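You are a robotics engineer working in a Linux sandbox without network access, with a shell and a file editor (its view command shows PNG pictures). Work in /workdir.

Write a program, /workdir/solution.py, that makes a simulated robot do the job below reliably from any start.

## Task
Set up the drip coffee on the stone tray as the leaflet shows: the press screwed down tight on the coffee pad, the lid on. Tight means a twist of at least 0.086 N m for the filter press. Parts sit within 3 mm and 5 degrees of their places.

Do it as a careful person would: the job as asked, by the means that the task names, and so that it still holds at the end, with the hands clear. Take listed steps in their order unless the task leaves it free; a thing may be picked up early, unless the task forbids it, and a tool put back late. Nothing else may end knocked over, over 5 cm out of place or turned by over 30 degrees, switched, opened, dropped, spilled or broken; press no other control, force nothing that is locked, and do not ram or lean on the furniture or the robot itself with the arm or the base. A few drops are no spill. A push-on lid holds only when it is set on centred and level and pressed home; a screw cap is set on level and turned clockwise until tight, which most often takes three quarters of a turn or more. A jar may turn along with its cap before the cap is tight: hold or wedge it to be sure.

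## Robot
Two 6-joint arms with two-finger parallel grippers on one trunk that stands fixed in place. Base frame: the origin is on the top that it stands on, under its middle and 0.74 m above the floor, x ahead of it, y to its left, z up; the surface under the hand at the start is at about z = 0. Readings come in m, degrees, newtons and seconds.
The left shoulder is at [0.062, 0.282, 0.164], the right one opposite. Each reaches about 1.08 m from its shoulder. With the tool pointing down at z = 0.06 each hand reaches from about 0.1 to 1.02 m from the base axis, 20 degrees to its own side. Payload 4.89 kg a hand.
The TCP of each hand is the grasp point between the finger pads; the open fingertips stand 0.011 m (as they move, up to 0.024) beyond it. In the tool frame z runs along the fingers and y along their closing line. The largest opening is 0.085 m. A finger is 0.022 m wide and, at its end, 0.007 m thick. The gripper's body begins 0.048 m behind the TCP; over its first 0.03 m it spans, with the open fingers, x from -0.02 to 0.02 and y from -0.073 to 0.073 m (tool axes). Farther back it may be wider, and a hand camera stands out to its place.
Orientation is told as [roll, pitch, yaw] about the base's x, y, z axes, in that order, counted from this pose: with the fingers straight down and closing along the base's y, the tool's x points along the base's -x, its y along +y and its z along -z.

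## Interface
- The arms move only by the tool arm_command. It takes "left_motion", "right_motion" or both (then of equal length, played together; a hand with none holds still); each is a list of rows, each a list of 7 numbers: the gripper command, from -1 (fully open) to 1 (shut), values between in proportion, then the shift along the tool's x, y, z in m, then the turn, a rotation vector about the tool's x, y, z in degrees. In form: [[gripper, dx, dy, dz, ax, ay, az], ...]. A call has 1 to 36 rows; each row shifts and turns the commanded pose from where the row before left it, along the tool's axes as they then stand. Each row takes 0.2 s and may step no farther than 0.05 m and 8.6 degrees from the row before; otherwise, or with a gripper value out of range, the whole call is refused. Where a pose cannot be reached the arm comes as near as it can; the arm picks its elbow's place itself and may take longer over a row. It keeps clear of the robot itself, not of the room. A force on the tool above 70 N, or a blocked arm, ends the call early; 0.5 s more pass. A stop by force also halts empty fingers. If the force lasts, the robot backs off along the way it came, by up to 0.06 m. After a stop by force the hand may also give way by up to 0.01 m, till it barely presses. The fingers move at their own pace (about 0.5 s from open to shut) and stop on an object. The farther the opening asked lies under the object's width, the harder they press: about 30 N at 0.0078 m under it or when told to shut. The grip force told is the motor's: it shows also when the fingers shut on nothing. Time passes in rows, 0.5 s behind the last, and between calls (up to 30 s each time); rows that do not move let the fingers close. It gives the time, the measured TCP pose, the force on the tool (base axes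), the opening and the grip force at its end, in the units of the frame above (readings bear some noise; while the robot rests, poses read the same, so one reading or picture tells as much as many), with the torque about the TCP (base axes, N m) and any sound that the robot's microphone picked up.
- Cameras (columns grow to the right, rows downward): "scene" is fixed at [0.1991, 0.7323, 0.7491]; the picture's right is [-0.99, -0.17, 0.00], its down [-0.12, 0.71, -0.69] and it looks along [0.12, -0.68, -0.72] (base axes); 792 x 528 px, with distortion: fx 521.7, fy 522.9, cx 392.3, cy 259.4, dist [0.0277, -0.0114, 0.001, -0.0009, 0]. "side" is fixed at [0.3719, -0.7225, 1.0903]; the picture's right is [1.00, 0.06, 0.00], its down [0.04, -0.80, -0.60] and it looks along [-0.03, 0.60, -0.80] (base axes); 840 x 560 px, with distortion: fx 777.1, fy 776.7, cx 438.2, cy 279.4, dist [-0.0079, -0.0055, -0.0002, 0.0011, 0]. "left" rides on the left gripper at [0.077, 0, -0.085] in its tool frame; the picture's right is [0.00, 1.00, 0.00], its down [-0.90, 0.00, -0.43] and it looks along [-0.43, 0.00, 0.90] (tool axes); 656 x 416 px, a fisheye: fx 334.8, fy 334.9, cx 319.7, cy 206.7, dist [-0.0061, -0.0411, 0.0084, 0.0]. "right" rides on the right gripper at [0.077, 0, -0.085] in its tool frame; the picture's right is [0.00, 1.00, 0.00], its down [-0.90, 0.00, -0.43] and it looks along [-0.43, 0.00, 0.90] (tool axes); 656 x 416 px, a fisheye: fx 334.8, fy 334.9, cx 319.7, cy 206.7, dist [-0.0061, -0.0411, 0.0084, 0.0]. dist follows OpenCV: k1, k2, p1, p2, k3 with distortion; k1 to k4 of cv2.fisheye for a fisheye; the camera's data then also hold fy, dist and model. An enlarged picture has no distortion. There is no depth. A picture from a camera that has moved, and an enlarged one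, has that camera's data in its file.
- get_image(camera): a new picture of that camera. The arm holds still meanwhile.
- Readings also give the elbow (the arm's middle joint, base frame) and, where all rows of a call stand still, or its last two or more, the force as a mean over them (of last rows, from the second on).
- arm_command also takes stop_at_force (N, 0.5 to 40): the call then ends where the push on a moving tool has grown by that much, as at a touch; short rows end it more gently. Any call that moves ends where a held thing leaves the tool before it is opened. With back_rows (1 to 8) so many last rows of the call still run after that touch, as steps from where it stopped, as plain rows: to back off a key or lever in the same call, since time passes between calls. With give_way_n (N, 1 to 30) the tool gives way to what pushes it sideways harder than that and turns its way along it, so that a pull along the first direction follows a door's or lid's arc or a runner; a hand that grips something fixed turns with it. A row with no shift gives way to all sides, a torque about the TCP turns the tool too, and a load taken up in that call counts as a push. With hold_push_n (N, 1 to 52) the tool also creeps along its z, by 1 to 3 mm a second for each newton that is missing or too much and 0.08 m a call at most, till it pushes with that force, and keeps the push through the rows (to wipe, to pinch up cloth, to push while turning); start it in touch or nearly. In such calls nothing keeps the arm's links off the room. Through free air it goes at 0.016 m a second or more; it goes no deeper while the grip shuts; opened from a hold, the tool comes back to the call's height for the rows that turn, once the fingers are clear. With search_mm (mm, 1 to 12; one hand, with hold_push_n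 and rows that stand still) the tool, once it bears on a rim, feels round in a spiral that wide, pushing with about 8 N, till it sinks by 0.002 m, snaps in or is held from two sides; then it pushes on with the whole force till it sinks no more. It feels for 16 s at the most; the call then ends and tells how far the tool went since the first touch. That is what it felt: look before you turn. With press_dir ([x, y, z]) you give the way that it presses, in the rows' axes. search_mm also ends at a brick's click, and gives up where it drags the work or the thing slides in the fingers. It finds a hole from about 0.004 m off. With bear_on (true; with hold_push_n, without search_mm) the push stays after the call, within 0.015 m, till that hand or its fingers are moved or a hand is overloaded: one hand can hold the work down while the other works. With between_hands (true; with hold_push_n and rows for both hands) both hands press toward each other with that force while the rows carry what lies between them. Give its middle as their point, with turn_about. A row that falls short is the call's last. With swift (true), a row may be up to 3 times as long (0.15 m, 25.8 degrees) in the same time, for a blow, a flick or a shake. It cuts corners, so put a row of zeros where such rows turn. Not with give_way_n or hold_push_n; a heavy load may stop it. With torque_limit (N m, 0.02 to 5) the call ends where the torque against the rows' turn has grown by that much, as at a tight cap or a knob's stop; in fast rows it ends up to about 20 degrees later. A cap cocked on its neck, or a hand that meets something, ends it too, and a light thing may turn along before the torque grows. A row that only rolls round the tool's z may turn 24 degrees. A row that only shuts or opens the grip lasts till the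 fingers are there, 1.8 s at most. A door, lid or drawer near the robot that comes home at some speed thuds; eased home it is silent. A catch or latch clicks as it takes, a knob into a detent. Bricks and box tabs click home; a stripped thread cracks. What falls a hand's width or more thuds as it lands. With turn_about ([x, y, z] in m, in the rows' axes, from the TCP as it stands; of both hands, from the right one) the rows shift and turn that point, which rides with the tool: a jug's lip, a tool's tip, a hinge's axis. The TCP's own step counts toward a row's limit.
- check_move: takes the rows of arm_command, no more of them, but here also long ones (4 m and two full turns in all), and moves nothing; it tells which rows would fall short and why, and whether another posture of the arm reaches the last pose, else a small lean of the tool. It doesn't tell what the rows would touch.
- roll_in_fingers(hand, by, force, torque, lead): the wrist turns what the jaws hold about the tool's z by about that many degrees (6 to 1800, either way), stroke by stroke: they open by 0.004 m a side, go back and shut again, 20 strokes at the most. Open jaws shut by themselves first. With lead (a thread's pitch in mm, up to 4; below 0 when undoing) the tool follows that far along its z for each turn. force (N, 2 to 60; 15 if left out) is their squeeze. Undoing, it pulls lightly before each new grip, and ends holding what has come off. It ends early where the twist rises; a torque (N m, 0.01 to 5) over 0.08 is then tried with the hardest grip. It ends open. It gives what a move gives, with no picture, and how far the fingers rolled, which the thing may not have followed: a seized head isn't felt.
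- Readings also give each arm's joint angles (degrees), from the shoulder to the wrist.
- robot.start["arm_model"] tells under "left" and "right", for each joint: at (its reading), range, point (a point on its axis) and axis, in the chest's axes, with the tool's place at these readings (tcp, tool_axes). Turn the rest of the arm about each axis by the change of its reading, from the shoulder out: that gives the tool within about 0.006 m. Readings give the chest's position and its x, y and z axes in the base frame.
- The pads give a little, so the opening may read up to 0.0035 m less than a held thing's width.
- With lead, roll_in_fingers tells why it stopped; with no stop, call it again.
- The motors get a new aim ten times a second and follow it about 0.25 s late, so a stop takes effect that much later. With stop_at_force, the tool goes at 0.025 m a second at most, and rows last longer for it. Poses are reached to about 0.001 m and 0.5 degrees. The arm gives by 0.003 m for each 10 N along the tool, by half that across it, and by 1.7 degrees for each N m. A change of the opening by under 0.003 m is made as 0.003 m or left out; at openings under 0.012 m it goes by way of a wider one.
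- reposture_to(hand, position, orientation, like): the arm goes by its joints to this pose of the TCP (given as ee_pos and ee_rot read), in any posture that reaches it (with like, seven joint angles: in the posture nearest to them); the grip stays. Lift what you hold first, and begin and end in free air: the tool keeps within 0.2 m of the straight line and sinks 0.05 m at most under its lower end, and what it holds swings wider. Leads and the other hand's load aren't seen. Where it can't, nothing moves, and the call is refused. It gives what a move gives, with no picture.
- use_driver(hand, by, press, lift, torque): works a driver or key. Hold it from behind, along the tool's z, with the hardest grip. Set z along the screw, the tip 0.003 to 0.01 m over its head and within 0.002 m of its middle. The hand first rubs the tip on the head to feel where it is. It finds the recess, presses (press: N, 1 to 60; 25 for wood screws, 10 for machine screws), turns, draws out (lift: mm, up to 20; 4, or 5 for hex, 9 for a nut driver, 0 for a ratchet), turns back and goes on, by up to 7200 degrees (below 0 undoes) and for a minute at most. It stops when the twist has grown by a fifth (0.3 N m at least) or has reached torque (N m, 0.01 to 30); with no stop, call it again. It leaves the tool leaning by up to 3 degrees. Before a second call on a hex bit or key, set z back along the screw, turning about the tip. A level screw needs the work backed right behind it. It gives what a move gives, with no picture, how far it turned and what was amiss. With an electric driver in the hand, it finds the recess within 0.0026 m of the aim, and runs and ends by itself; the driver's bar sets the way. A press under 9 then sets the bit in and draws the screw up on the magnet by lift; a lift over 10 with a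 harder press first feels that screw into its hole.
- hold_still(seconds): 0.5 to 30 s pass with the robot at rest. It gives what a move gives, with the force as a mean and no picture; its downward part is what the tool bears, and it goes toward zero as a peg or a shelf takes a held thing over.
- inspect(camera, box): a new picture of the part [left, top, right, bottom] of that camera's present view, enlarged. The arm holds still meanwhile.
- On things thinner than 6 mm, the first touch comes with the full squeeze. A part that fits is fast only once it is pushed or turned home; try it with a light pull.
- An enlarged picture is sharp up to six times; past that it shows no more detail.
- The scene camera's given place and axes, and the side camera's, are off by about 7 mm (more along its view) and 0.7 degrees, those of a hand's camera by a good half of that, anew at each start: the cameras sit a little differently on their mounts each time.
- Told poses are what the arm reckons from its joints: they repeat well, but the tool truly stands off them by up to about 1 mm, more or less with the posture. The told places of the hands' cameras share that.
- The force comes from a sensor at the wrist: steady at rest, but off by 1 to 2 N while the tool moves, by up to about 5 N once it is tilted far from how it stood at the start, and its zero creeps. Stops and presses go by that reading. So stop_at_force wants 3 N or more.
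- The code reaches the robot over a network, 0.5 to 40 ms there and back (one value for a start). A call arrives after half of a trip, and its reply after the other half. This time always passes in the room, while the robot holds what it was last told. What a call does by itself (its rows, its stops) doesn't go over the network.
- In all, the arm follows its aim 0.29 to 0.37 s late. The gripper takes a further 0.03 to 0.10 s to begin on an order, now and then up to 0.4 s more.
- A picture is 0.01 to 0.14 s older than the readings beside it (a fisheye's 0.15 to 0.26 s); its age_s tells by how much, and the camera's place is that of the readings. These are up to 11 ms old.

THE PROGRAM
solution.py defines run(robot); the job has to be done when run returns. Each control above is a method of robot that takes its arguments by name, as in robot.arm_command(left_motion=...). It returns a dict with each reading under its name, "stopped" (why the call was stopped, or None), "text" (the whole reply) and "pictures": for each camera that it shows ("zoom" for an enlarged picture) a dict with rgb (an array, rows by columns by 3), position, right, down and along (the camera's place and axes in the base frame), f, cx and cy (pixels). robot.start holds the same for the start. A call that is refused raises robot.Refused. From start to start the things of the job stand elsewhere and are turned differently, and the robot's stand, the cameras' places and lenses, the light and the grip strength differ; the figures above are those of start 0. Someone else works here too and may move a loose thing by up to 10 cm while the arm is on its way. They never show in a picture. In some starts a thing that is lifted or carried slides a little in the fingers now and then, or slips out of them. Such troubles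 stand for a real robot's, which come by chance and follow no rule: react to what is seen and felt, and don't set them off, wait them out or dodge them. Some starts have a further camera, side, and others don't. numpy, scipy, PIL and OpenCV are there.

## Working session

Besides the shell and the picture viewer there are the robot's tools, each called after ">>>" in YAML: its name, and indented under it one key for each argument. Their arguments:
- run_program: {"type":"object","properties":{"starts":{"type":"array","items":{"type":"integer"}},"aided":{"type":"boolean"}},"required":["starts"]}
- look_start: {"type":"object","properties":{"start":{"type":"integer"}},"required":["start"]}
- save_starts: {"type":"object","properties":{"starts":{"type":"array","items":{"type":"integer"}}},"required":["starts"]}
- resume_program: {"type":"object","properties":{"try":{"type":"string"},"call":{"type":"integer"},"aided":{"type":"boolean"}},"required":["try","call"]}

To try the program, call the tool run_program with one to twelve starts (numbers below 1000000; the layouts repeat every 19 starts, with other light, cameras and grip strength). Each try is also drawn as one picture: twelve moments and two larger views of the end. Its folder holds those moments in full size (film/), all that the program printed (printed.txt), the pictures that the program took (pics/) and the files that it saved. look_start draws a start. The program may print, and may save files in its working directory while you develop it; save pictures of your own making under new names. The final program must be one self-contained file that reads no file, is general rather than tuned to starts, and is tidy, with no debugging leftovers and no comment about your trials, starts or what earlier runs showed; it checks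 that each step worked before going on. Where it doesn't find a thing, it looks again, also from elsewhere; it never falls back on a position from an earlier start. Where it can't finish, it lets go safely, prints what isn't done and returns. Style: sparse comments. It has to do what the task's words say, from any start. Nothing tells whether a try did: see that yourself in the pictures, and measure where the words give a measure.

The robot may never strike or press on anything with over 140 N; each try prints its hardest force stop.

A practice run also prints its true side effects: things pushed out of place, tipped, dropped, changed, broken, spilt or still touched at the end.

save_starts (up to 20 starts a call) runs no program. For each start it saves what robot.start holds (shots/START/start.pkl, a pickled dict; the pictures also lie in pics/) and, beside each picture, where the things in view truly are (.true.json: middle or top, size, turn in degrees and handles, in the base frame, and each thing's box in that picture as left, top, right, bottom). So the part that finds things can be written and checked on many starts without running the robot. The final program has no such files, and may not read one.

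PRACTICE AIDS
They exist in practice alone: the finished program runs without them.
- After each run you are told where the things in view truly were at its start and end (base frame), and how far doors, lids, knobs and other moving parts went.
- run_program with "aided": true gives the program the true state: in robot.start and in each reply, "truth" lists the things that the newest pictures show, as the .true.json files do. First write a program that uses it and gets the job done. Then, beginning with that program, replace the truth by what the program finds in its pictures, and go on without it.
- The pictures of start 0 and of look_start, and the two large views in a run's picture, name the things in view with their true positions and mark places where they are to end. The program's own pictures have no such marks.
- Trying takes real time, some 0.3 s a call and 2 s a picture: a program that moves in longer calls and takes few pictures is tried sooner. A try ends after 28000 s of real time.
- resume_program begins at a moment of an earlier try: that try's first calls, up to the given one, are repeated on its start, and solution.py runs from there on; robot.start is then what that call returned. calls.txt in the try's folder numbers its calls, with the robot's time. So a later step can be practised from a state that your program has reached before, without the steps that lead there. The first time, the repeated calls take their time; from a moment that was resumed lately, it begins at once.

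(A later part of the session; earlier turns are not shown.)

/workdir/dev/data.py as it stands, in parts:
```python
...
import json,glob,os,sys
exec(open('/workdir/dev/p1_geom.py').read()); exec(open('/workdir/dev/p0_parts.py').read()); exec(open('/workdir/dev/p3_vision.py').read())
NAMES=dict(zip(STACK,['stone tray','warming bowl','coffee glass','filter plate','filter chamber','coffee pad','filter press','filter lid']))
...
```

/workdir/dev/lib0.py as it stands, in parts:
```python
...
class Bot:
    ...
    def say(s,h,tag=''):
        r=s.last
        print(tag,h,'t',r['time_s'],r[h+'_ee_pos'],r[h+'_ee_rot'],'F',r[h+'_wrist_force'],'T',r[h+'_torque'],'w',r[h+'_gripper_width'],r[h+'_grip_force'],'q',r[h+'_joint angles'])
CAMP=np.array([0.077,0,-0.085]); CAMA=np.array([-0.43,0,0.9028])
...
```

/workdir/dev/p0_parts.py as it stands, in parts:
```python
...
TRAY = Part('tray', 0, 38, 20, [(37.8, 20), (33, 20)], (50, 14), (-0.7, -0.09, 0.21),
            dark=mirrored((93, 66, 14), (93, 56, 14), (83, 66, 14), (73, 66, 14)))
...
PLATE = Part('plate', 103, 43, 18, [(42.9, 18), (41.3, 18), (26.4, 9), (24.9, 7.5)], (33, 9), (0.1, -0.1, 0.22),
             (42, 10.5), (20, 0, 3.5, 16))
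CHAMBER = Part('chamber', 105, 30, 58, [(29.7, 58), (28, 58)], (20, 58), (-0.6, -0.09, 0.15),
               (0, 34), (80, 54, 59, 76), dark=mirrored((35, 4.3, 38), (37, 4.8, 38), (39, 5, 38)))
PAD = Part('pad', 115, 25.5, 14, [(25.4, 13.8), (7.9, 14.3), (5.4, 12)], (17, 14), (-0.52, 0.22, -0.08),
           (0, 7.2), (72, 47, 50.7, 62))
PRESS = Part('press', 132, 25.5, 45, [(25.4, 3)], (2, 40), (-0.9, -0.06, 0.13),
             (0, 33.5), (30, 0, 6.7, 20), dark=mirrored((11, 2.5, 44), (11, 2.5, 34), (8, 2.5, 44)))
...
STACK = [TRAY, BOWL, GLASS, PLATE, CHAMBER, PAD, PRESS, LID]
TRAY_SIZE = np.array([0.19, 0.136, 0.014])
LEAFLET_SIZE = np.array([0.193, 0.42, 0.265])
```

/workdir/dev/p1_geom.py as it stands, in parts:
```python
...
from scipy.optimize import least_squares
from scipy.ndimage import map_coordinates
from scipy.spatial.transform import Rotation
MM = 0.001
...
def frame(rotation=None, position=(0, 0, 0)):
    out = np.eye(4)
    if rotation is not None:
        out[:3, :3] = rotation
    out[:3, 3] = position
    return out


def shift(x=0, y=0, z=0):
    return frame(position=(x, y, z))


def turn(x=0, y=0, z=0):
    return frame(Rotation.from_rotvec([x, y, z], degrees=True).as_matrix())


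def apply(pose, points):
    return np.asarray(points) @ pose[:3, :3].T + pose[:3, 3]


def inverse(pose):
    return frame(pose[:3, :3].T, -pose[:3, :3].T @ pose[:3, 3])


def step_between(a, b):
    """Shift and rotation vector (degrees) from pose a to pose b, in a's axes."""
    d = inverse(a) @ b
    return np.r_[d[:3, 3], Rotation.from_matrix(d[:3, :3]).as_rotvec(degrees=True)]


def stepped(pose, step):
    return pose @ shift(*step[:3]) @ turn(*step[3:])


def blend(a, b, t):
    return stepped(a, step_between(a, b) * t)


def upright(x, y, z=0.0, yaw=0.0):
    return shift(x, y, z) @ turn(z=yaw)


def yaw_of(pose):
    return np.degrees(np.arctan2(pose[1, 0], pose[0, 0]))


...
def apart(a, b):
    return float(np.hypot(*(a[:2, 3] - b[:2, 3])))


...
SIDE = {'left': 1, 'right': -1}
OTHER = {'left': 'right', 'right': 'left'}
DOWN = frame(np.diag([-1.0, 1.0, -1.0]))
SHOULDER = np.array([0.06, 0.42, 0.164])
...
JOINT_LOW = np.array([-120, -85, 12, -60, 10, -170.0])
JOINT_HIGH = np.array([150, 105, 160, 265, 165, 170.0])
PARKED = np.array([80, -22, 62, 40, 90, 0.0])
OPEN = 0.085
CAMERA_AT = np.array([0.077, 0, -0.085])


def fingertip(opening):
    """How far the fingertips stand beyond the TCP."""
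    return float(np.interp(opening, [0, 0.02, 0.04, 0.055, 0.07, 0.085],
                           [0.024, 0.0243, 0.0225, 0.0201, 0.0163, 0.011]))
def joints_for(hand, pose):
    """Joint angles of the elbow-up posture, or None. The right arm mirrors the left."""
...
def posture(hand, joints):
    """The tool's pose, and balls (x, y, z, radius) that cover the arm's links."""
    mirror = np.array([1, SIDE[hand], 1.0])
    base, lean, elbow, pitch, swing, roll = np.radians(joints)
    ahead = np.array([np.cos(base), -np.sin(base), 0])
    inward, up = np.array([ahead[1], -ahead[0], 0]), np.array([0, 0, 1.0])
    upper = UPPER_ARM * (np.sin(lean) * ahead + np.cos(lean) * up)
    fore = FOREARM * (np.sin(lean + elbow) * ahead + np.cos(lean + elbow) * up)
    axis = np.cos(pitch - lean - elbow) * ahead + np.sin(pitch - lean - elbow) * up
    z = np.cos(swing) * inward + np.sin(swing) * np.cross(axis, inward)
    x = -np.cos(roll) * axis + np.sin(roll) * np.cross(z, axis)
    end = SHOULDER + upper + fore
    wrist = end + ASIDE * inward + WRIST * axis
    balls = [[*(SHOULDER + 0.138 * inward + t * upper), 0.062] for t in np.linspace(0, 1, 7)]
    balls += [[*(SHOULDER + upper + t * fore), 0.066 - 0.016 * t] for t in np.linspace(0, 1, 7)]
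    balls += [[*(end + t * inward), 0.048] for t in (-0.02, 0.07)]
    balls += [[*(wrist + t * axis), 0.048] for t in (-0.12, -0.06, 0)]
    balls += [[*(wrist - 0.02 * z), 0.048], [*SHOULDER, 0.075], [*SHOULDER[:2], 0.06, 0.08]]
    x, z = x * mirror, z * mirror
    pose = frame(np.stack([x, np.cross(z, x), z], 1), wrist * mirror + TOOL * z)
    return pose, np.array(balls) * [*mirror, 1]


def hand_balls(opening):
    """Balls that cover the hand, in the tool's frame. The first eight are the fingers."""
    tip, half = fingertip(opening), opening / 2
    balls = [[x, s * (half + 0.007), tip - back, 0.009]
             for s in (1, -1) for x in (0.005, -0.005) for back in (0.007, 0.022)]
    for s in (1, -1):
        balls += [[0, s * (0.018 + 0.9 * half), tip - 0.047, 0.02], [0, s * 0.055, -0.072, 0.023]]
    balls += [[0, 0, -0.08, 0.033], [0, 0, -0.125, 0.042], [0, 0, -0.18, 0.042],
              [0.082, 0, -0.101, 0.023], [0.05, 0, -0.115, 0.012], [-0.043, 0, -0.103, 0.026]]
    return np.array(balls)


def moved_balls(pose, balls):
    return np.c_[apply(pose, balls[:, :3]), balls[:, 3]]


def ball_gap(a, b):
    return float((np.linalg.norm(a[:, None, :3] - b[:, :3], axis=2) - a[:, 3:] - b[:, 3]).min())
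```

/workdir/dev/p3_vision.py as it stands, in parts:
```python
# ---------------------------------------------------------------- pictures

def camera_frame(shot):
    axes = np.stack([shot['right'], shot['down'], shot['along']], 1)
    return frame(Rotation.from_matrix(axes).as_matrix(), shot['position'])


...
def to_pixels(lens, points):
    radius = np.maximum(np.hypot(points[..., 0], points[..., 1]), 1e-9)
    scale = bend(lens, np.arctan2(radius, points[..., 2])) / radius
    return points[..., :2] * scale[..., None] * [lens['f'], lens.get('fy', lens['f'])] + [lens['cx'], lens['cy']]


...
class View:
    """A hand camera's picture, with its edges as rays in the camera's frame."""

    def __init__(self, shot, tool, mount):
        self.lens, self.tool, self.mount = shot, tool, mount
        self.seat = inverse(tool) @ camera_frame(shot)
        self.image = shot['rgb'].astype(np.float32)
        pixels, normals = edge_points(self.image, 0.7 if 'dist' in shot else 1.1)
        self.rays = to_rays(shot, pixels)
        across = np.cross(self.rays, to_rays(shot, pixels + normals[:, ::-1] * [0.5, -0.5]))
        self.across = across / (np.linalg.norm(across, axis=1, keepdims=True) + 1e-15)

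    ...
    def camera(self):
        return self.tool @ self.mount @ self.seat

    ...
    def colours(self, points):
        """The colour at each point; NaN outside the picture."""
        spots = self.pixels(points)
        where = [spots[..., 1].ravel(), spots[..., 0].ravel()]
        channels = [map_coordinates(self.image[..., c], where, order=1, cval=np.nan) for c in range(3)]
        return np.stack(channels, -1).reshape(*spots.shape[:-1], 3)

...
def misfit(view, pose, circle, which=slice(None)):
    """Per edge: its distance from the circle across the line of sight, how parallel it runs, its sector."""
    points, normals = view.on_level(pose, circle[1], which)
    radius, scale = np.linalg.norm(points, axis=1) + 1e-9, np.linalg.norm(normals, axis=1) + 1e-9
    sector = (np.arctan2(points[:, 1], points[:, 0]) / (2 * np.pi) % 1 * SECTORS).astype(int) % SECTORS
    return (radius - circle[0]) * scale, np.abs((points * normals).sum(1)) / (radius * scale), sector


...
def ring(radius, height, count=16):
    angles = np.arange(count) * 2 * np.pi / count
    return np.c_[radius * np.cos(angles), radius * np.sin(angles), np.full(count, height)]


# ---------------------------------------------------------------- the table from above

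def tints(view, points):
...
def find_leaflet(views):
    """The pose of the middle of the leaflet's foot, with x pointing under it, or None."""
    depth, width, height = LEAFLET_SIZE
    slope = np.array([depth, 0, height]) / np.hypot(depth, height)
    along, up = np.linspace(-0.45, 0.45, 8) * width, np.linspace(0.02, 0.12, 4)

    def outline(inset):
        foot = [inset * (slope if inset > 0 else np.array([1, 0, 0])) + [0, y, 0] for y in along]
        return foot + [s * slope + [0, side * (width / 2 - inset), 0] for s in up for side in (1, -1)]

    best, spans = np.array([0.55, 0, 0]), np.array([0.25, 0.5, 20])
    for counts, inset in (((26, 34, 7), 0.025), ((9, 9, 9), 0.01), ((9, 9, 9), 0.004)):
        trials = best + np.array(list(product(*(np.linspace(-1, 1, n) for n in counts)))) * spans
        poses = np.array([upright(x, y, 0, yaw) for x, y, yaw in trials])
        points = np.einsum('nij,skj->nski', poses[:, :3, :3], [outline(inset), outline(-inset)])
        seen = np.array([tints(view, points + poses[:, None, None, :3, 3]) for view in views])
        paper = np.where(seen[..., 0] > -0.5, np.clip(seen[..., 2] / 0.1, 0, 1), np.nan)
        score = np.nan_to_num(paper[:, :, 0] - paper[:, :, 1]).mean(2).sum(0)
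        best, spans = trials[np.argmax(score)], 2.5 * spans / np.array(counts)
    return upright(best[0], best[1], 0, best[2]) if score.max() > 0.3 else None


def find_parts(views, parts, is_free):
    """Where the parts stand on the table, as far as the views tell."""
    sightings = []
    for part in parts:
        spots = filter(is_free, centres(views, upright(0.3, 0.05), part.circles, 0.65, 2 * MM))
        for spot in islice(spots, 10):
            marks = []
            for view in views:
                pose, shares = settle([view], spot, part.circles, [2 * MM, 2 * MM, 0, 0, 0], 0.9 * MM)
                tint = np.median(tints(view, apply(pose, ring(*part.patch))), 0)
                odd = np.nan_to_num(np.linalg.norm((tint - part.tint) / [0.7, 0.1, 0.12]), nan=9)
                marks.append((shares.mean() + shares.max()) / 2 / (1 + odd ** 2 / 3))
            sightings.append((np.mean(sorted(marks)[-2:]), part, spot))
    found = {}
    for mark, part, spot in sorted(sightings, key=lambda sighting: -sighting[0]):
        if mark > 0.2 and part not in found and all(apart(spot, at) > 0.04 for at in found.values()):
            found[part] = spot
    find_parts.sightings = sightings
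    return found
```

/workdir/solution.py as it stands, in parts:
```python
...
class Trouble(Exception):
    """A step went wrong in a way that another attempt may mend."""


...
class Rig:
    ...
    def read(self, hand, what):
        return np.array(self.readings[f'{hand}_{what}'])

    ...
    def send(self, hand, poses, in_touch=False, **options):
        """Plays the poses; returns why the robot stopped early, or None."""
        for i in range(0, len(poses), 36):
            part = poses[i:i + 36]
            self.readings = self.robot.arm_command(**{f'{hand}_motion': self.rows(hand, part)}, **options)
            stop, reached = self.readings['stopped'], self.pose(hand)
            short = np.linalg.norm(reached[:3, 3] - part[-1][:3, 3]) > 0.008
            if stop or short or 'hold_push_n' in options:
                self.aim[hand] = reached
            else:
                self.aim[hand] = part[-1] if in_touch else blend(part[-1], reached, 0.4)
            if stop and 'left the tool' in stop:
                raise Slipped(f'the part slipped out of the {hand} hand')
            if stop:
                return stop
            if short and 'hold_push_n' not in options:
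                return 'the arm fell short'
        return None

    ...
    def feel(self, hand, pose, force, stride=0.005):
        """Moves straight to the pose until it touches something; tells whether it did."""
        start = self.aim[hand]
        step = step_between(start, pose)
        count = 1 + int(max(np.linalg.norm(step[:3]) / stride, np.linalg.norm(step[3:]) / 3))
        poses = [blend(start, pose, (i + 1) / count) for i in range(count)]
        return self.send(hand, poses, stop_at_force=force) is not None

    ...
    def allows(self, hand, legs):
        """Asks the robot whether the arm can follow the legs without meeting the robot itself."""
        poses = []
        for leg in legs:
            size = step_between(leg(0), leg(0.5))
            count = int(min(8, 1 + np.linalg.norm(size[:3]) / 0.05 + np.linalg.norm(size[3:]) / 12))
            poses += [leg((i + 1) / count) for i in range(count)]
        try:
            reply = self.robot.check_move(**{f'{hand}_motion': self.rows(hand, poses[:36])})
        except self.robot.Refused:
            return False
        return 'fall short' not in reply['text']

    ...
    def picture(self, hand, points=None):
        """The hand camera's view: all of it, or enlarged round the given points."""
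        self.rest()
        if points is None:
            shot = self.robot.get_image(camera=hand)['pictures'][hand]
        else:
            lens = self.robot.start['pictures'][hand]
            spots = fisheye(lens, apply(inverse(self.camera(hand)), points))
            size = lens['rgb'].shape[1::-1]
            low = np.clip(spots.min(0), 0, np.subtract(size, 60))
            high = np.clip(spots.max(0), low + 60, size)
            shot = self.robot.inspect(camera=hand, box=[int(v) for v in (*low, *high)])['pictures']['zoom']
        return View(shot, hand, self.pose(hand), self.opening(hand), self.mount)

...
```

```bash
cd /workdir && python3 - <<'E'
s=open('dev/p1_geom.py').read()
s=s.replace('''    balls = [[*(SHOULDER + 0.138 * inward + t * upper), 0.062] for t in np.linspace(0, 1, 7)]
''','''    balls = [[*(SHOULDER + 0.138 * inward + t * upper), 0.06 if 0 < t < 1 else 0.072] for t in np.linspace(0, 1, 7)]
''').replace('''    balls += [[*(wrist - 0.02 * z), 0.048], [*SHOULDER, 0.075], [*SHOULDER[:2], 0.06, 0.08]]
''','''    balls += [[*(wrist - 0.02 * z), 0.048]]
''').replace('"""Balls that cover the hand, in the tool\'s frame. The first eight are the fingers."""','"""Balls that cover the hand, in the tool\'s frame."""')
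s=s.replace('''CAMERA_AT = np.array([0.077, 0, -0.085])
''','''CAMERA_AT = np.array([0.077, 0, -0.085])
CAMERA_SLANT = 25.5
BASES = np.array([[0.06, y, z, 0.078] for y in (0.42, -0.42) for z in (0.05, 0.164)])
MAST = np.array([[0, 0, 0.02, 0.048], *([x, 0, 0.097, 0.027] for x in np.arange(-0.115, 0.05, 0.02)),
                 *([-0.244 * z, 0, 0.11 + z, 0.027] for z in np.arange(0, 0.9, 0.03)), [-0.19, 0, 1.02, 0.1]])
''').replace('''PARKED = np.array([80, -22, 62, 40, 90, 0.0])
''','''PARKED = np.array([80, -22, 62, 40, 90, 0.0])
DRAWN_IN = np.array([[0, -15, 85, 70, 90, 0.0], [40, -25, 85, 60, 90, 0.0]])
''')
s=s.replace('''def yaw_of(pose):''','''def raised(pose, height):
    return shift(z=max(0, height - pose[2, 3])) @ pose


def yaw_of(pose):''')
s=s.replace('''def moved_balls(''','''def looking_at(point, yaw, pitch, distance, slant=CAMERA_SLANT):
    """A tool pose whose camera sees the point from that distance, slant degrees off the tool's axis."""
    sight = turn(y=-slant)[:3, 2]
    return shift(*point) @ turn(z=yaw) @ DOWN @ turn(y=pitch) @ shift(*-(CAMERA_AT + distance * sight))


def moved_balls(''')
open('dev/p1_geom.py','w').write(s)

s=open('dev/p3_vision.py').read()
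s=s.replace('''# ---------------------------------------------------------------- the table from above
''','''def outline(part, margin=0.0):
    radius = (0.11 if part is TRAY and margin < 0 else part.radius + 0.01 * (part is CHAMBER)) + margin
    return np.r_[ring(radius, 0), ring(radius, part.height)]


def askew(pose, pivot, lifts, tilt):
    """The pose, lifted and tilted about the pivot in all the ways given."""
    tilts = [(0, 0)] + [step * point[:2] for step in np.arange(5, tilt + 1, 5) for point in ring(1, 0, 8)]
    return [pose @ shift(*pivot) @ shift(z=z) @ turn(*t) @ shift(*-np.array(pivot)) for z in lifts for t in tilts]


def turned_to_match(views, part, pose, within=90):
    """The pose turned about its axis so that the part's dark features lie where the views show them."""
    yaws = np.arange(-within - 9, within + 9.1, 0.5)
    points = np.array([apply(turn(z=yaw), part.dark) for yaw in yaws])
    darkness = []
    for view in views:
        light = np.log(view.colours(apply(pose, points)).mean(-1) + 10)
        if part is CHAMBER:
            eye = apply(inverse(pose), view.camera[:3, 3])
            to_rim = (eye - points) * (part.height - points[..., 2:]) / (eye[2] - points[..., 2:])
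            radii = [np.linalg.norm((points + t * to_rim)[..., :2], axis=-1) for t in (0.5, 1)]
            light[np.minimum(*radii) < part.radius + MM] = np.nan
        if np.isfinite(light).any():
            dark, plain = np.nanpercentile(light, [1, 60])
            darkness.append(np.clip(1.5 - 2 * (light - dark) / max(plain - dark, 0.2), 0, 1))
    if not darkness:
        return None
    darkness = np.concatenate(darkness, 1)
    score = np.nansum(darkness, 1) / (np.isfinite(darkness).sum(1) + 0.5)
    best = 18 + np.argmax(gaussian_filter1d(score, 5)[18:-18])
    return pose @ turn(z=yaws[best]) if score[best] > 0.55 else None


def mount_from(sightings):
    """Where the camera really sits, from views of the tray's ring; also the ring's place and the misfit."""
    seen = [apply(inverse(view.tool @ view.mount) @ pose, [0, 0, TRAY.height]) for view, pose in sightings]

    def misses(state):
        mount = stepped(np.eye(4), state[:6])
        places = [apply(view.tool @ mount, point) for (view, _), point in zip(sightings, seen)]
        return (np.array(places) - [*state[6:], TRAY.height]) / MM

    def errors(state):
        return np.r_[(misses(state) * [1, 1, 0.5]).ravel(), state[:3] * 30, state[3:6] * 0.3]

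    state = least_squares(errors, [0] * 6 + list(sightings[0][1][:2, 3]), x_scale='jac').x
    return stepped(np.eye(4), state[:6]), state[6:], np.abs(misses(state)).max() * MM


# ---------------------------------------------------------------- the table from above
''').replace("    radius = (0.11 if part is TRAY and margin < 0 else part.radius + 0.01 * (part is CHAMBER)) + margin\n","    radius = np.abs(part.dark[:, 0]).max(initial=part.radius) + margin if len(part.dark) else part.radius + margin\n")
s=s.replace("    radius = np.abs(part.dark[:, 0]).max(initial=part.radius) + margin if len(part.dark) else part.radius + margin\n","    radius = part.radius + margin\n")
s=s.replace("    def outline(inset):","    def border(inset):").replace("[outline(inset), outline(-inset)]","[border(inset), border(-inset)]")
s=s.replace("all(apart(spot, at) > 0.04 for at in found.values())","all(\n                apart(spot, at) > part.radius + other.radius - 0.005 for other, at in found.items())")
open('dev/p3_vision.py','w').write(s)
s=open('dev/p1_geom.py').read().replace("import map_coordinates","import gaussian_filter1d, map_coordinates")
open('dev/p1_geom.py','w').write(s)
E
cat > dev/p2_rig.py <<'E'


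# ---------------------------------------------------------------- moving

class Trouble(Exception):
    """A step went wrong in a way that another attempt may mend."""


class Slipped(Trouble):
    pass


def line(a, b):
    return lambda t: blend(a, b, t)


def swing(hand, a, b):
    """The way from a to b on which all joints turn evenly, or None."""
    start, end = joints_for(hand, a), joints_for(hand, b)
    if start is None or end is None:
        return None
    return lambda t: posture(hand, start + (end - start) * t)[0]


def strides(leg, stride, twist):
    probe = [leg(t) for t in np.linspace(0, 1, 13)]
    steps = np.array([step_between(a, b) for a, b in zip(probe, probe[1:])])
    return 12 * max(np.linalg.norm(steps[:, :3], axis=1).max() / stride,
                    np.linalg.norm(steps[:, 3:], axis=1).max() / twist)


def spaced(leg, stride, twist, easing=1):
    """Poses along a leg, no more than stride and twist apart, with shorter steps at its ends."""
    length = strides(leg, stride, twist)
    for rows in count(1):
        index = np.arange(1, rows + 1)
        pace = np.minimum(1, np.minimum(index, index[::-1]) / easing)
        if pace.sum() >= length:
            return [leg(t) for t in np.cumsum(pace) / pace.sum()]


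class Rig:
    """The robot's controls, in terms of tool poses."""

    def __init__(self, robot):
        self.robot = robot
        self.readings = robot.start
        self.offset = {hand: np.eye(4) for hand in SIDE}
        self.mount = {hand: np.eye(4) for hand in SIDE}
        self.seat = {hand: inverse(self.pose(hand)) @ camera_frame(robot.start['pictures'][hand]) for hand in SIDE}
        self.aim = {hand: self.pose(hand) for hand in SIDE}
        self.jaws = {hand: OPEN for hand in SIDE}

    def read(self, hand, what):
        return np.array(self.readings[f'{hand}_{what}'])

    def pose(self, hand):
        rotation = Rotation.from_euler('xyz', self.read(hand, 'ee_rot'), degrees=True)
        return self.offset[hand] @ frame(rotation.as_matrix(), self.read(hand, 'ee_pos')) @ DOWN

    def opening(self, hand):
        return float(self.read(hand, 'gripper_width'))

    def rest(self, seconds=0.5):
        self.readings = self.robot.hold_still(seconds=seconds)

    def rows(self, hand, poses):
        grip = float(np.clip(1 - 2 * self.jaws[hand] / OPEN, -1, 1))
        poses = [self.aim[hand], *poses]
        return [[grip, *step_between(a, b).tolist()] for a, b in zip(poses, poses[1:])]

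    def send(self, hand, poses, in_touch=False, **options):
        """Plays the poses; returns why the robot stopped early, or None."""
        for i in range(0, len(poses), 36):
            part = poses[i:i + 36]
            try:
                self.readings = self.robot.arm_command(**{f'{hand}_motion': self.rows(hand, part)}, **options)
            except self.robot.Refused as refusal:
                raise Trouble(f'the {hand} arm refused: {refusal}') from None
            stop, reached = self.readings['stopped'], self.pose(hand)
            if not stop and np.linalg.norm(reached[:3, 3] - part[-1][:3, 3]) > 0.008:
                stop = 'it fell short'
            self.aim[hand] = reached if stop else blend(part[-1], reached, 0 if in_touch else 0.4)
            if stop and 'left the tool' in stop:
                raise Slipped(f'the part slipped out of the {hand} hand')
            if stop:
                return stop
        return None

    def travel(self, hand, legs, pace=1.0):
        for leg in legs:
            if strides(leg, 0.0003, 0.15) > 1:
                stop = self.send(hand, spaced(leg, 0.04 * pace, 7.2, easing=3))
                if stop:
                    raise Trouble(f'the {hand} arm stopped: {stop}')

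    def go(self, hand, pose, pace=0.5):
        self.travel(hand, [line(self.aim[hand], pose)], pace)

    def feel(self, hand, pose, force=4, stride=0.005, in_touch=False):
        """Moves straight to the pose until it touches something; tells whether it did."""
        poses = spaced(line(self.aim[hand], pose), stride, 3)
        return self.send(hand, poses, in_touch, stop_at_force=force) is not None

    def grip(self, hand, opening):
        if abs(opening - self.jaws[hand]) > 0.001:
            self.jaws[hand] = opening
            self.send(hand, [self.aim[hand]], in_touch=True)
        return self.opening(hand)

    def allows(self, hand, legs):
        """Asks the robot whether the arm can follow the legs without meeting the robot itself."""
        poses = [pose for leg in legs for pose in spaced(leg, 0.12, 25)]
        try:
            reply = self.robot.check_move(**{f'{hand}_motion': self.rows(hand, poses[:36])})
        except self.robot.Refused:
            return False
        return 'fall short' not in reply['text']

    def balls(self, hand):
        joints = np.delete(self.read(hand, 'joint angles'), 2)
        return np.r_[moved_balls(self.pose(hand), hand_balls(self.opening(hand))), posture(hand, joints)[1]]

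    def picture(self, hand, points=None):
        """The hand camera's view: all of it, or enlarged round the given points."""
        self.rest()
        tool = self.pose(hand)
        if points is None:
            shot = self.robot.get_image(camera=hand)['pictures'][hand]
        else:
            lens = self.robot.start['pictures'][hand]
            spots = to_pixels(lens, apply(inverse(tool @ self.mount[hand] @ self.seat[hand]), points))
            size = lens['rgb'].shape[1::-1]
            low = np.clip(spots.min(0), 0, np.subtract(size, 60))
            high = np.clip(spots.max(0), low + 60, size)
            shot = self.robot.inspect(camera=hand, box=[int(v) for v in (*low, *high)])['pictures']['zoom']
        seat = inverse(tool) @ self.offset[hand] @ camera_frame(shot)
        return View(shot, tool, self.mount[hand], seat)


# ---------------------------------------------------------------- keeping clear

CRUISE = 0.1  # on its way the hand and its load stay above all that stands on the table
FENCE = 0.72


def block_distance(points, pose, length, width, height, radius=0.0):
    """Distance to an upright block with rounded corners."""
    x, y, z = apply(inverse(pose), points).T
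    beside = np.hypot(np.maximum(np.abs(x) - length / 2, 0), np.maximum(np.abs(y) - width / 2, 0)) - radius
    return np.hypot(np.maximum(beside, 0), np.maximum(z - height, 0))


class Room:
    """Where things are, as last seen."""

    def __init__(self):
        self.leaflet = None
        self.places = {}

    def gap(self, balls, without=()):
        points = balls[:, :3]
        gaps = [np.maximum(FENCE - points[:, 1], points[:, 2] - 0.42)]
        if self.leaflet is None:
            gaps.append(np.maximum(0.42 + 0.7 * points[:, 2] - points[:, 0], points[:, 2] - LEAFLET_SIZE[2]))
        else:
            depth, _, height = LEAFLET_SIZE
            x, _, z = apply(inverse(self.leaflet), points).T
            block = block_distance(points, self.leaflet @ shift(x=depth / 2), *LEAFLET_SIZE)
            gaps.append(np.maximum(block, (z * depth - x * height) / np.hypot(depth, height)) - 0.005)
            gaps.append(self.leaflet[0, 3] + depth + 0.02 - points[:, 0])
        for part, pose in self.places.items():
            if part not in without:
                gaps.append(block_distance(points, pose, 0, 0, part.height, part.radius))
                if part is TRAY:
                    gaps.append(block_distance(points, pose, *TRAY_SIZE))
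                if part is CHAMBER:
                    gaps.append(block_distance(points, pose, 0.068, 0, 0.045, 0.007))
        return float((np.min(gaps, 0) - balls[:, 3]).min())

    def could_stand(self, spot):
        """Whether a part can be at this spot at all."""
        point = np.array([[*spot[:2, 3], 0.02, 0.01]])
        return spot[0, 3] > -0.15 and ball_gap(point, np.r_[BASES, MAST]) > 0 and self.gap(point, STACK) > 0


class Planner:
    """Finds and follows clear ways for the arms."""

    def __init__(self, rig, room):
        self.rig, self.room = rig, room
        self.load = {hand: None for hand in SIDE}

    def parked(self, hand):
        return np.r_[posture(hand, PARKED)[1], moved_balls(posture(hand, PARKED)[0], hand_balls(OPEN))]

    def clearance(self, hand, pose, opening, other_arm, load=None, without=(), floor=0.0):
        """The least gap between the arm, with its load, and all else; negative if the pose can't be had."""
        joints = joints_for(hand, pose)
        if joints is None or (joints < JOINT_LOW).any() or (joints > JOINT_HIGH).any():
            return -1.0
        links, tool = posture(hand, joints)[1], hand_balls(opening)
        if load:
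            tool = np.r_[tool, np.c_[apply(load[1], outline(load[0])), np.zeros(32)]]
        outer = np.r_[links[14:], moved_balls(pose, tool)]
        if (outer[:, 2] - outer[:, 3]).min() < floor:
            return -1.0
        balls = np.r_[links[:14], outer]
        return min(self.room.gap(balls, without), ball_gap(balls, MAST), ball_gap(balls, other_arm) - 0.005,
                   ball_gap(outer, np.r_[BASES, links[:7]]) - 0.005)

    def ways(self, hand, goal):
        """Candidate ways to the goal, the plainest first, each as legs with their least height."""
        start = self.rig.aim[hand]
        if strides(line(start, goal), 0.1, 40) < 1:
            yield [(line(start, goal), 0)]
        for via in [[], *([posture(hand, joints)[0]] for joints in DRAWN_IN)]:
            for height in (0, 0.15, 0.18, 0.21, 0.25, 0.3, 0.36, 0.44):
                stops = [raised(start, height), *via, raised(goal, height)]
                swings = [(swing(hand, a, b), CRUISE) for a, b in zip(stops, stops[1:])]
                if all(leg for leg, _ in swings):
                    yield [(line(start, stops[0]), 0), *swings, (line(stops[-1], goal), 0)]

    def bring(self, hand, goal):
        """Takes the hand to the goal if there is a clear way; tells whether there was."""
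        rig, load = self.rig, self.load[hand]
        opening, other_arm = rig.opening(hand), rig.balls(OTHER[hand])

        def gap(pose, floor=0.0):
            return self.clearance(hand, pose, opening, other_arm, load, floor=floor)

        ends = [(pose[:3, 3], gap(pose) - 0.002) for pose in (rig.aim[hand], goal)]
        if ends[1][1] < -0.002:
            return False
        ends[0] = (ends[0][0], max(ends[0][1], -0.03))

        def is_clear(pose, floor):
            needed = min(0.02, *(least + 0.1 * np.linalg.norm(pose[:3, 3] - end) for end, least in ends))
            return gap(pose, floor) >= needed

        clear_ways = (way for way in self.ways(hand, goal)
                      if all(is_clear(pose, floor) for leg, floor in way for pose in spaced(leg, 0.025, 10)))
        for way in islice(clear_ways, 6):
            legs = [leg for leg, _ in way]
            if rig.allows(hand, legs):
                rig.travel(hand, legs, 0.6 if load else 1.0)
                return True
        return False

    def park(self, hand):
        goal = posture(hand, PARKED)[0]
        if strides(line(self.rig.aim[hand], goal), 0.02, 5) > 1 and not self.bring(hand, goal):
            raise Trouble(f'the {hand} arm has no clear way back')

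    def work_at(self, hand, goal):
        """Like bring, with the other arm out of the way first."""
        self.park(OTHER[hand])
        return self.bring(hand, goal)
E
python3 - <<'E'
s=open('/workdir/dev/p3_vision.py').read()
s=s.replace('''    def __init__(self, shot, tool, mount):
        self.lens, self.tool, self.mount = shot, tool, mount
        self.seat = inverse(tool) @ camera_frame(shot)
''','''    def __init__(self, shot, tool, mount, seat):
        self.lens, self.tool, self.mount, self.seat = shot, tool, mount, seat
''')
open('/workdir/dev/p3_vision.py','w').write(s)
E
cat > /tmp/e.py <<'E'
exec(open('/workdir/dev/data.py').read()); exec(open('/workdir/dev/p2_rig.py').read())
import time
def layout(s):
    t={}
    for f in glob.glob(f'/workdir/shots/{s}/pics/*.true.json'):
        j=json.load(open(f)); j=j if isinstance(j,list) else j['things']
        for x in j: t[x['name']]=x
    R=Room(); l=t['leaflet']; R.leaflet=upright(*l['centre'][:2],0,l['yaw']+90)@shift(x=-0.0965)
    for p in STACK: R.places[p]=upright(*t[NAMES[p]]['centre'][:2],0,t[NAMES[p]]['yaw'])
    return R
for s in range(19):
    R=layout(s); P=Planner(None,R)
    for p in STACK[1:-1]: R.places[p]=R.places[TRAY]@shift(z=p.seat)
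    res=[]
    for h in SIDE:
        o=OTHER[h]; yaws=np.arange(-180,180,15)
        tools=[shift(*R.places[PRESS][:2,3],0.1865)@turn(z=y)@DOWN for y in yaws]
        base=[P.clearance(o,t,0.034,P.parked(h),without=[PRESS,CHAMBER]) for t in tools]
        balls=[np.r_[posture(o,joints_for(o,t))[1],moved_balls(t,hand_balls(0.034))] if b>-1 else None for t,b in zip(tools,base)]
        for hd,dip,cam in product([a+b for a in (0,180) for b in (0,10,-10,20,-20)]+[90,-90],(0,10,20,30),(1,-1)):
            pose=R.places[CHAMBER]@shift(z=0.04)@turn(z=hd+(180 if cam>0 else 0))@DOWN@turn(y=cam*(90-dip))
            g=min(P.clearance(h,pose@shift(z=-b),OPEN,P.parked(o),without=[CHAMBER,PRESS,PAD,PLATE]) for b in (0,0.07))
            if g<0: continue
            hb=np.r_[posture(h,joints_for(h,pose))[1],moved_balls(pose,hand_balls(0.06))]
            gs=np.array([min(b,ball_gap(hb,x)) if x is not None else -1 for b,x in zip(base,balls)])
            w=max(np.roll(gs,-i)[:13].min() for i in range(24))
            res.append((round(min(g,w)*1000),h[0],hd,dip,cam,round(g*1000),round(w*1000)))
    res.sort(reverse=True); body=[r for r in res if abs(r[2])!=90]
    print(s,sum(r[0]>3 for r in body),body[:2],[r for r in res if abs(r[2])==90][:1])
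E
python3 /tmp/e.py
```

```text
0 10 [(6, 'r', 170, 0, 1, 26, 6), (6, 'r', 160, 0, 1, 26, 6)] [(6, 'r', 90, 10, -1, 25, 6)]
1 6 [(6, 'r', 200, 10, -1, 25, 6), (6, 'r', 190, 10, -1, 25, 6)] [(-2, 'r', -90, 20, -1, 16, -2)]
2 5 [(6, 'r', 20, 10, -1, 25, 6), (6, 'r', 10, 10, -1, 25, 6)] [(-12, 'l', 90, 10, 1, 25, -12)]
3 9 [(6, 'r', 200, 10, -1, 25, 6), (6, 'r', 200, 0, 1, 26, 6)] [(-2, 'r', 90, 20, -1, 7, -2)]
4 3 [(6, 'r', 20, 10, -1, 25, 6), (6, 'r', 10, 10, -1, 25, 6)] [(6, 'r', 90, 0, 1, 16, 6)]
5 9 [(6, 'r', 200, 0, 1, 26, 6), (6, 'r', 190, 10, -1, 25, 6)] [(-49, 'l', 90, 30, 1, 4, -49)]
6 3 [(6, 'r', 200, 10, -1, 6, 6), (6, 'l', 20, 0, 1, 8, 6)] [(6, 'r', -90, 10, -1, 25, 6)]
7 6 [(6, 'r', 10, 10, -1, 19, 6), (6, 'r', 0, 10, -1, 25, 6)] [(6, 'r', -90, 10, -1, 25, 6)]
8 9 [(6, 'r', 200, 10, -1, 25, 6), (6, 'r', 190, 10, -1, 25, 6)] [(6, 'l', 90, 10, -1, 25, 6)]
9 0 [(-2, 'r', -10, 20, -1, 17, -2), (-2, 'r', -20, 20, -1, 25, -2)] [(6, 'l', 90, 10, -1, 25, 6)]
10 2 [(6, 'l', 20, 0, 1, 26, 6), (5, 'l', 10, 0, 1, 24, 5)] [(6, 'r', -90, 10, -1, 25, 6)]
11 13 [(6, 'r', 20, 10, -1, 25, 6), (6, 'r', 10, 10, -1, 25, 6)] [(-2, 'r', -90, 20, -1, 10, -2)]
12 13 [(6, 'r', 200, 10, -1, 25, 6), (6, 'r', 190, 10, -1, 25, 6)] [(6, 'r', 90, 10, -1, 12, 6)]
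13 2 [(6, 'r', 0, 10, -1, 12, 6), (6, 'l', 10, 10, -1, 25, 6)] [(6, 'r', 90, 10, -1, 8, 6)]
14 10 [(6, 'r', 200, 10, -1, 25, 6), (6, 'r', 190, 10, -1, 25, 6)] [(-21, 'r', -90, 30, -1, 25, -21)]
15 3 [(6, 'r', 200, 10, -1, 25, 6), (6, 'r', 190, 10, -1, 25, 6)] [(6, 'r', -90, 10, -1, 25, 6)]
16 1 [(6, 'r', 10, 10, -1, 25, 6), (-2, 'r', 160, 20, -1, 15, -2)] [(6, 'r', 90, 10, -1, 13, 6)]
17 8 [(6, 'r', 200, 10, -1, 25, 6), (6, 'r', 190, 10, -1, 19, 6)] [(6, 'l', 90, 10, -1, 25, 6)]
18 7 [(6, 'r', 200, 10, -1, 25, 6), (6, 'r', 190, 10, -1, 11, 6)] [(-2, 'r', 90, 20, -1, 21, -2)]
```

```bash
cd /workdir && python3 - <<'E'
s=open('/tmp/e.py').read()
s=s.replace("(0,10,-10,20,-20)]+[90,-90],(0,10,20,30)","(0,9,-9,18,-18,27,-27)]+[90,-90],(0,8,16,24)").replace("@turn(y=cam*(90-dip))","@turn(y=cam*(90-dip))@shift(z=-0.007)")
s=s.replace("            res.append(","            x=[b for b in balls if b is not None][0]; D=np.linalg.norm(hb[:,None,:3]-x[:,:3],axis=2)-hb[:,3:]-x[:,3]\n            res.append(").replace("round(w*1000)))","round(w*1000),tuple(int(i)-20 for i in np.unravel_index(D.argmin(),D.shape))))")
open('/tmp/e.py','w').write(s)
E
python3 /tmp/e.py
```

```text
0 17 [(6, 'r', 171, 0, 1, 26, 6, (1, 6)), (6, 'r', 162, 0, 1, 26, 6, (1, 6))] [(6, 'r', 90, 8, -1, 26, 6, (3, 2))]
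1 13 [(6, 'r', 207, 0, 1, 26, 6, (5, 2)), (6, 'l', -18, 0, 1, 26, 6, (8, 6))] [(-8, 'r', -90, 24, -1, 27, -8, (3, 0))]
2 12 [(6, 'r', 9, 8, -1, 26, 6, (8, 2)), (5, 'r', 0, 8, -1, 26, 5, (8, 2))] [(-2, 'l', 90, 8, 1, 24, -2, (-15, -1))]
3 18 [(6, 'r', 207, 0, 1, 17, 6, (5, 2)), (6, 'r', 198, 8, -1, 26, 6, (8, 2))] [(-8, 'r', 90, 24, -1, 12, -8, (7, 0))]
4 8 [(6, 'l', 153, 0, 1, 15, 6, (8, 6)), (5, 'r', 0, 8, -1, 19, 5, (8, 2))] [(6, 'r', 90, 0, 1, 10, 6, (0, 6))]
5 18 [(6, 'r', 207, 0, 1, 26, 6, (4, 0)), (6, 'r', 198, 0, 1, 26, 6, (0, 6))] []
6 9 [(6, 'l', 18, 0, 1, 10, 6, (1, 6)), (4, 'r', 207, 16, -1, 27, 4, (7, 0))] [(4, 'r', -90, 16, -1, 27, 4, (17, 9))]
7 10 [(6, 'r', -18, 0, 1, 18, 6, (5, 2)), (5, 'r', 0, 8, -1, 14, 5, (3, 2))] [(5, 'r', -90, 8, -1, 26, 5, (10, 0))]
8 20 [(6, 'l', 0, 0, 1, 26, 6, (15, 11)), (6, 'l', -9, 0, 1, 26, 6, (8, 6))] [(5, 'l', 90, 8, -1, 26, 5, (3, 6))]
9 6 [(6, 'r', -27, 0, 1, 18, 6, (5, 2)), (5, 'r', -27, 8, -1, 20, 5, (3, 2))] [(6, 'l', 90, 0, 1, 26, 6, (8, 6))]
10 7 [(6, 'l', 27, 0, 1, 26, 6, (1, 6)), (6, 'l', 18, 0, 1, 26, 6, (1, 6))] [(5, 'r', -90, 8, -1, 26, 5, (8, 2))]
11 23 [(6, 'r', 9, 8, -1, 26, 6, (8, 2)), (6, 'l', 189, 8, -1, 23, 6, (8, 4))] [(4, 'r', -90, 16, -1, 4, 4, (3, 6))]
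12 26 [(6, 'r', 171, 8, -1, 26, 6, (10, 0)), (6, 'l', 9, 0, 1, 26, 6, (10, 4))] [(4, 'r', 90, 16, -1, 6, 4, (7, 2))]
13 8 [(5, 'r', 0, 8, -1, 8, 5, (7, 2)), (4, 'r', 153, 16, -1, 6, 4, (3, 2))] [(6, 'l', -90, 0, 1, 26, 6, (15, 11))]
14 24 [(6, 'r', 207, 8, -1, 26, 6, (10, 0)), (6, 'l', 27, 8, -1, 26, 6, (10, 6))] [(-8, 'r', -90, 24, -1, 12, -8, (3, 2))]
15 11 [(5, 'r', 189, 8, -1, 25, 5, (7, 0)), (5, 'l', 162, 8, -1, 13, 5, (3, 6))] [(4, 'r', -90, 16, -1, 27, 4, (17, 9))]
16 10 [(6, 'l', -27, 8, -1, 26, 6, (3, 4)), (5, 'r', 9, 8, -1, 26, 5, (3, 6))] [(5, 'r', 90, 8, -1, 26, 5, (10, 0))]
17 21 [(6, 'l', 9, 0, 1, 12, 6, (10, 4)), (6, 'l', 0, 0, 1, 26, 6, (15, 11))] [(5, 'l', 90, 8, -1, 26, 5, (7, 2))]
18 16 [(6, 'l', 0, 0, 1, 26, 6, (15, 11)), (6, 'l', -9, 0, 1, 26, 6, (15, 11))] [(4, 'r', 90, 16, -1, 16, 4, (3, 6))]
```

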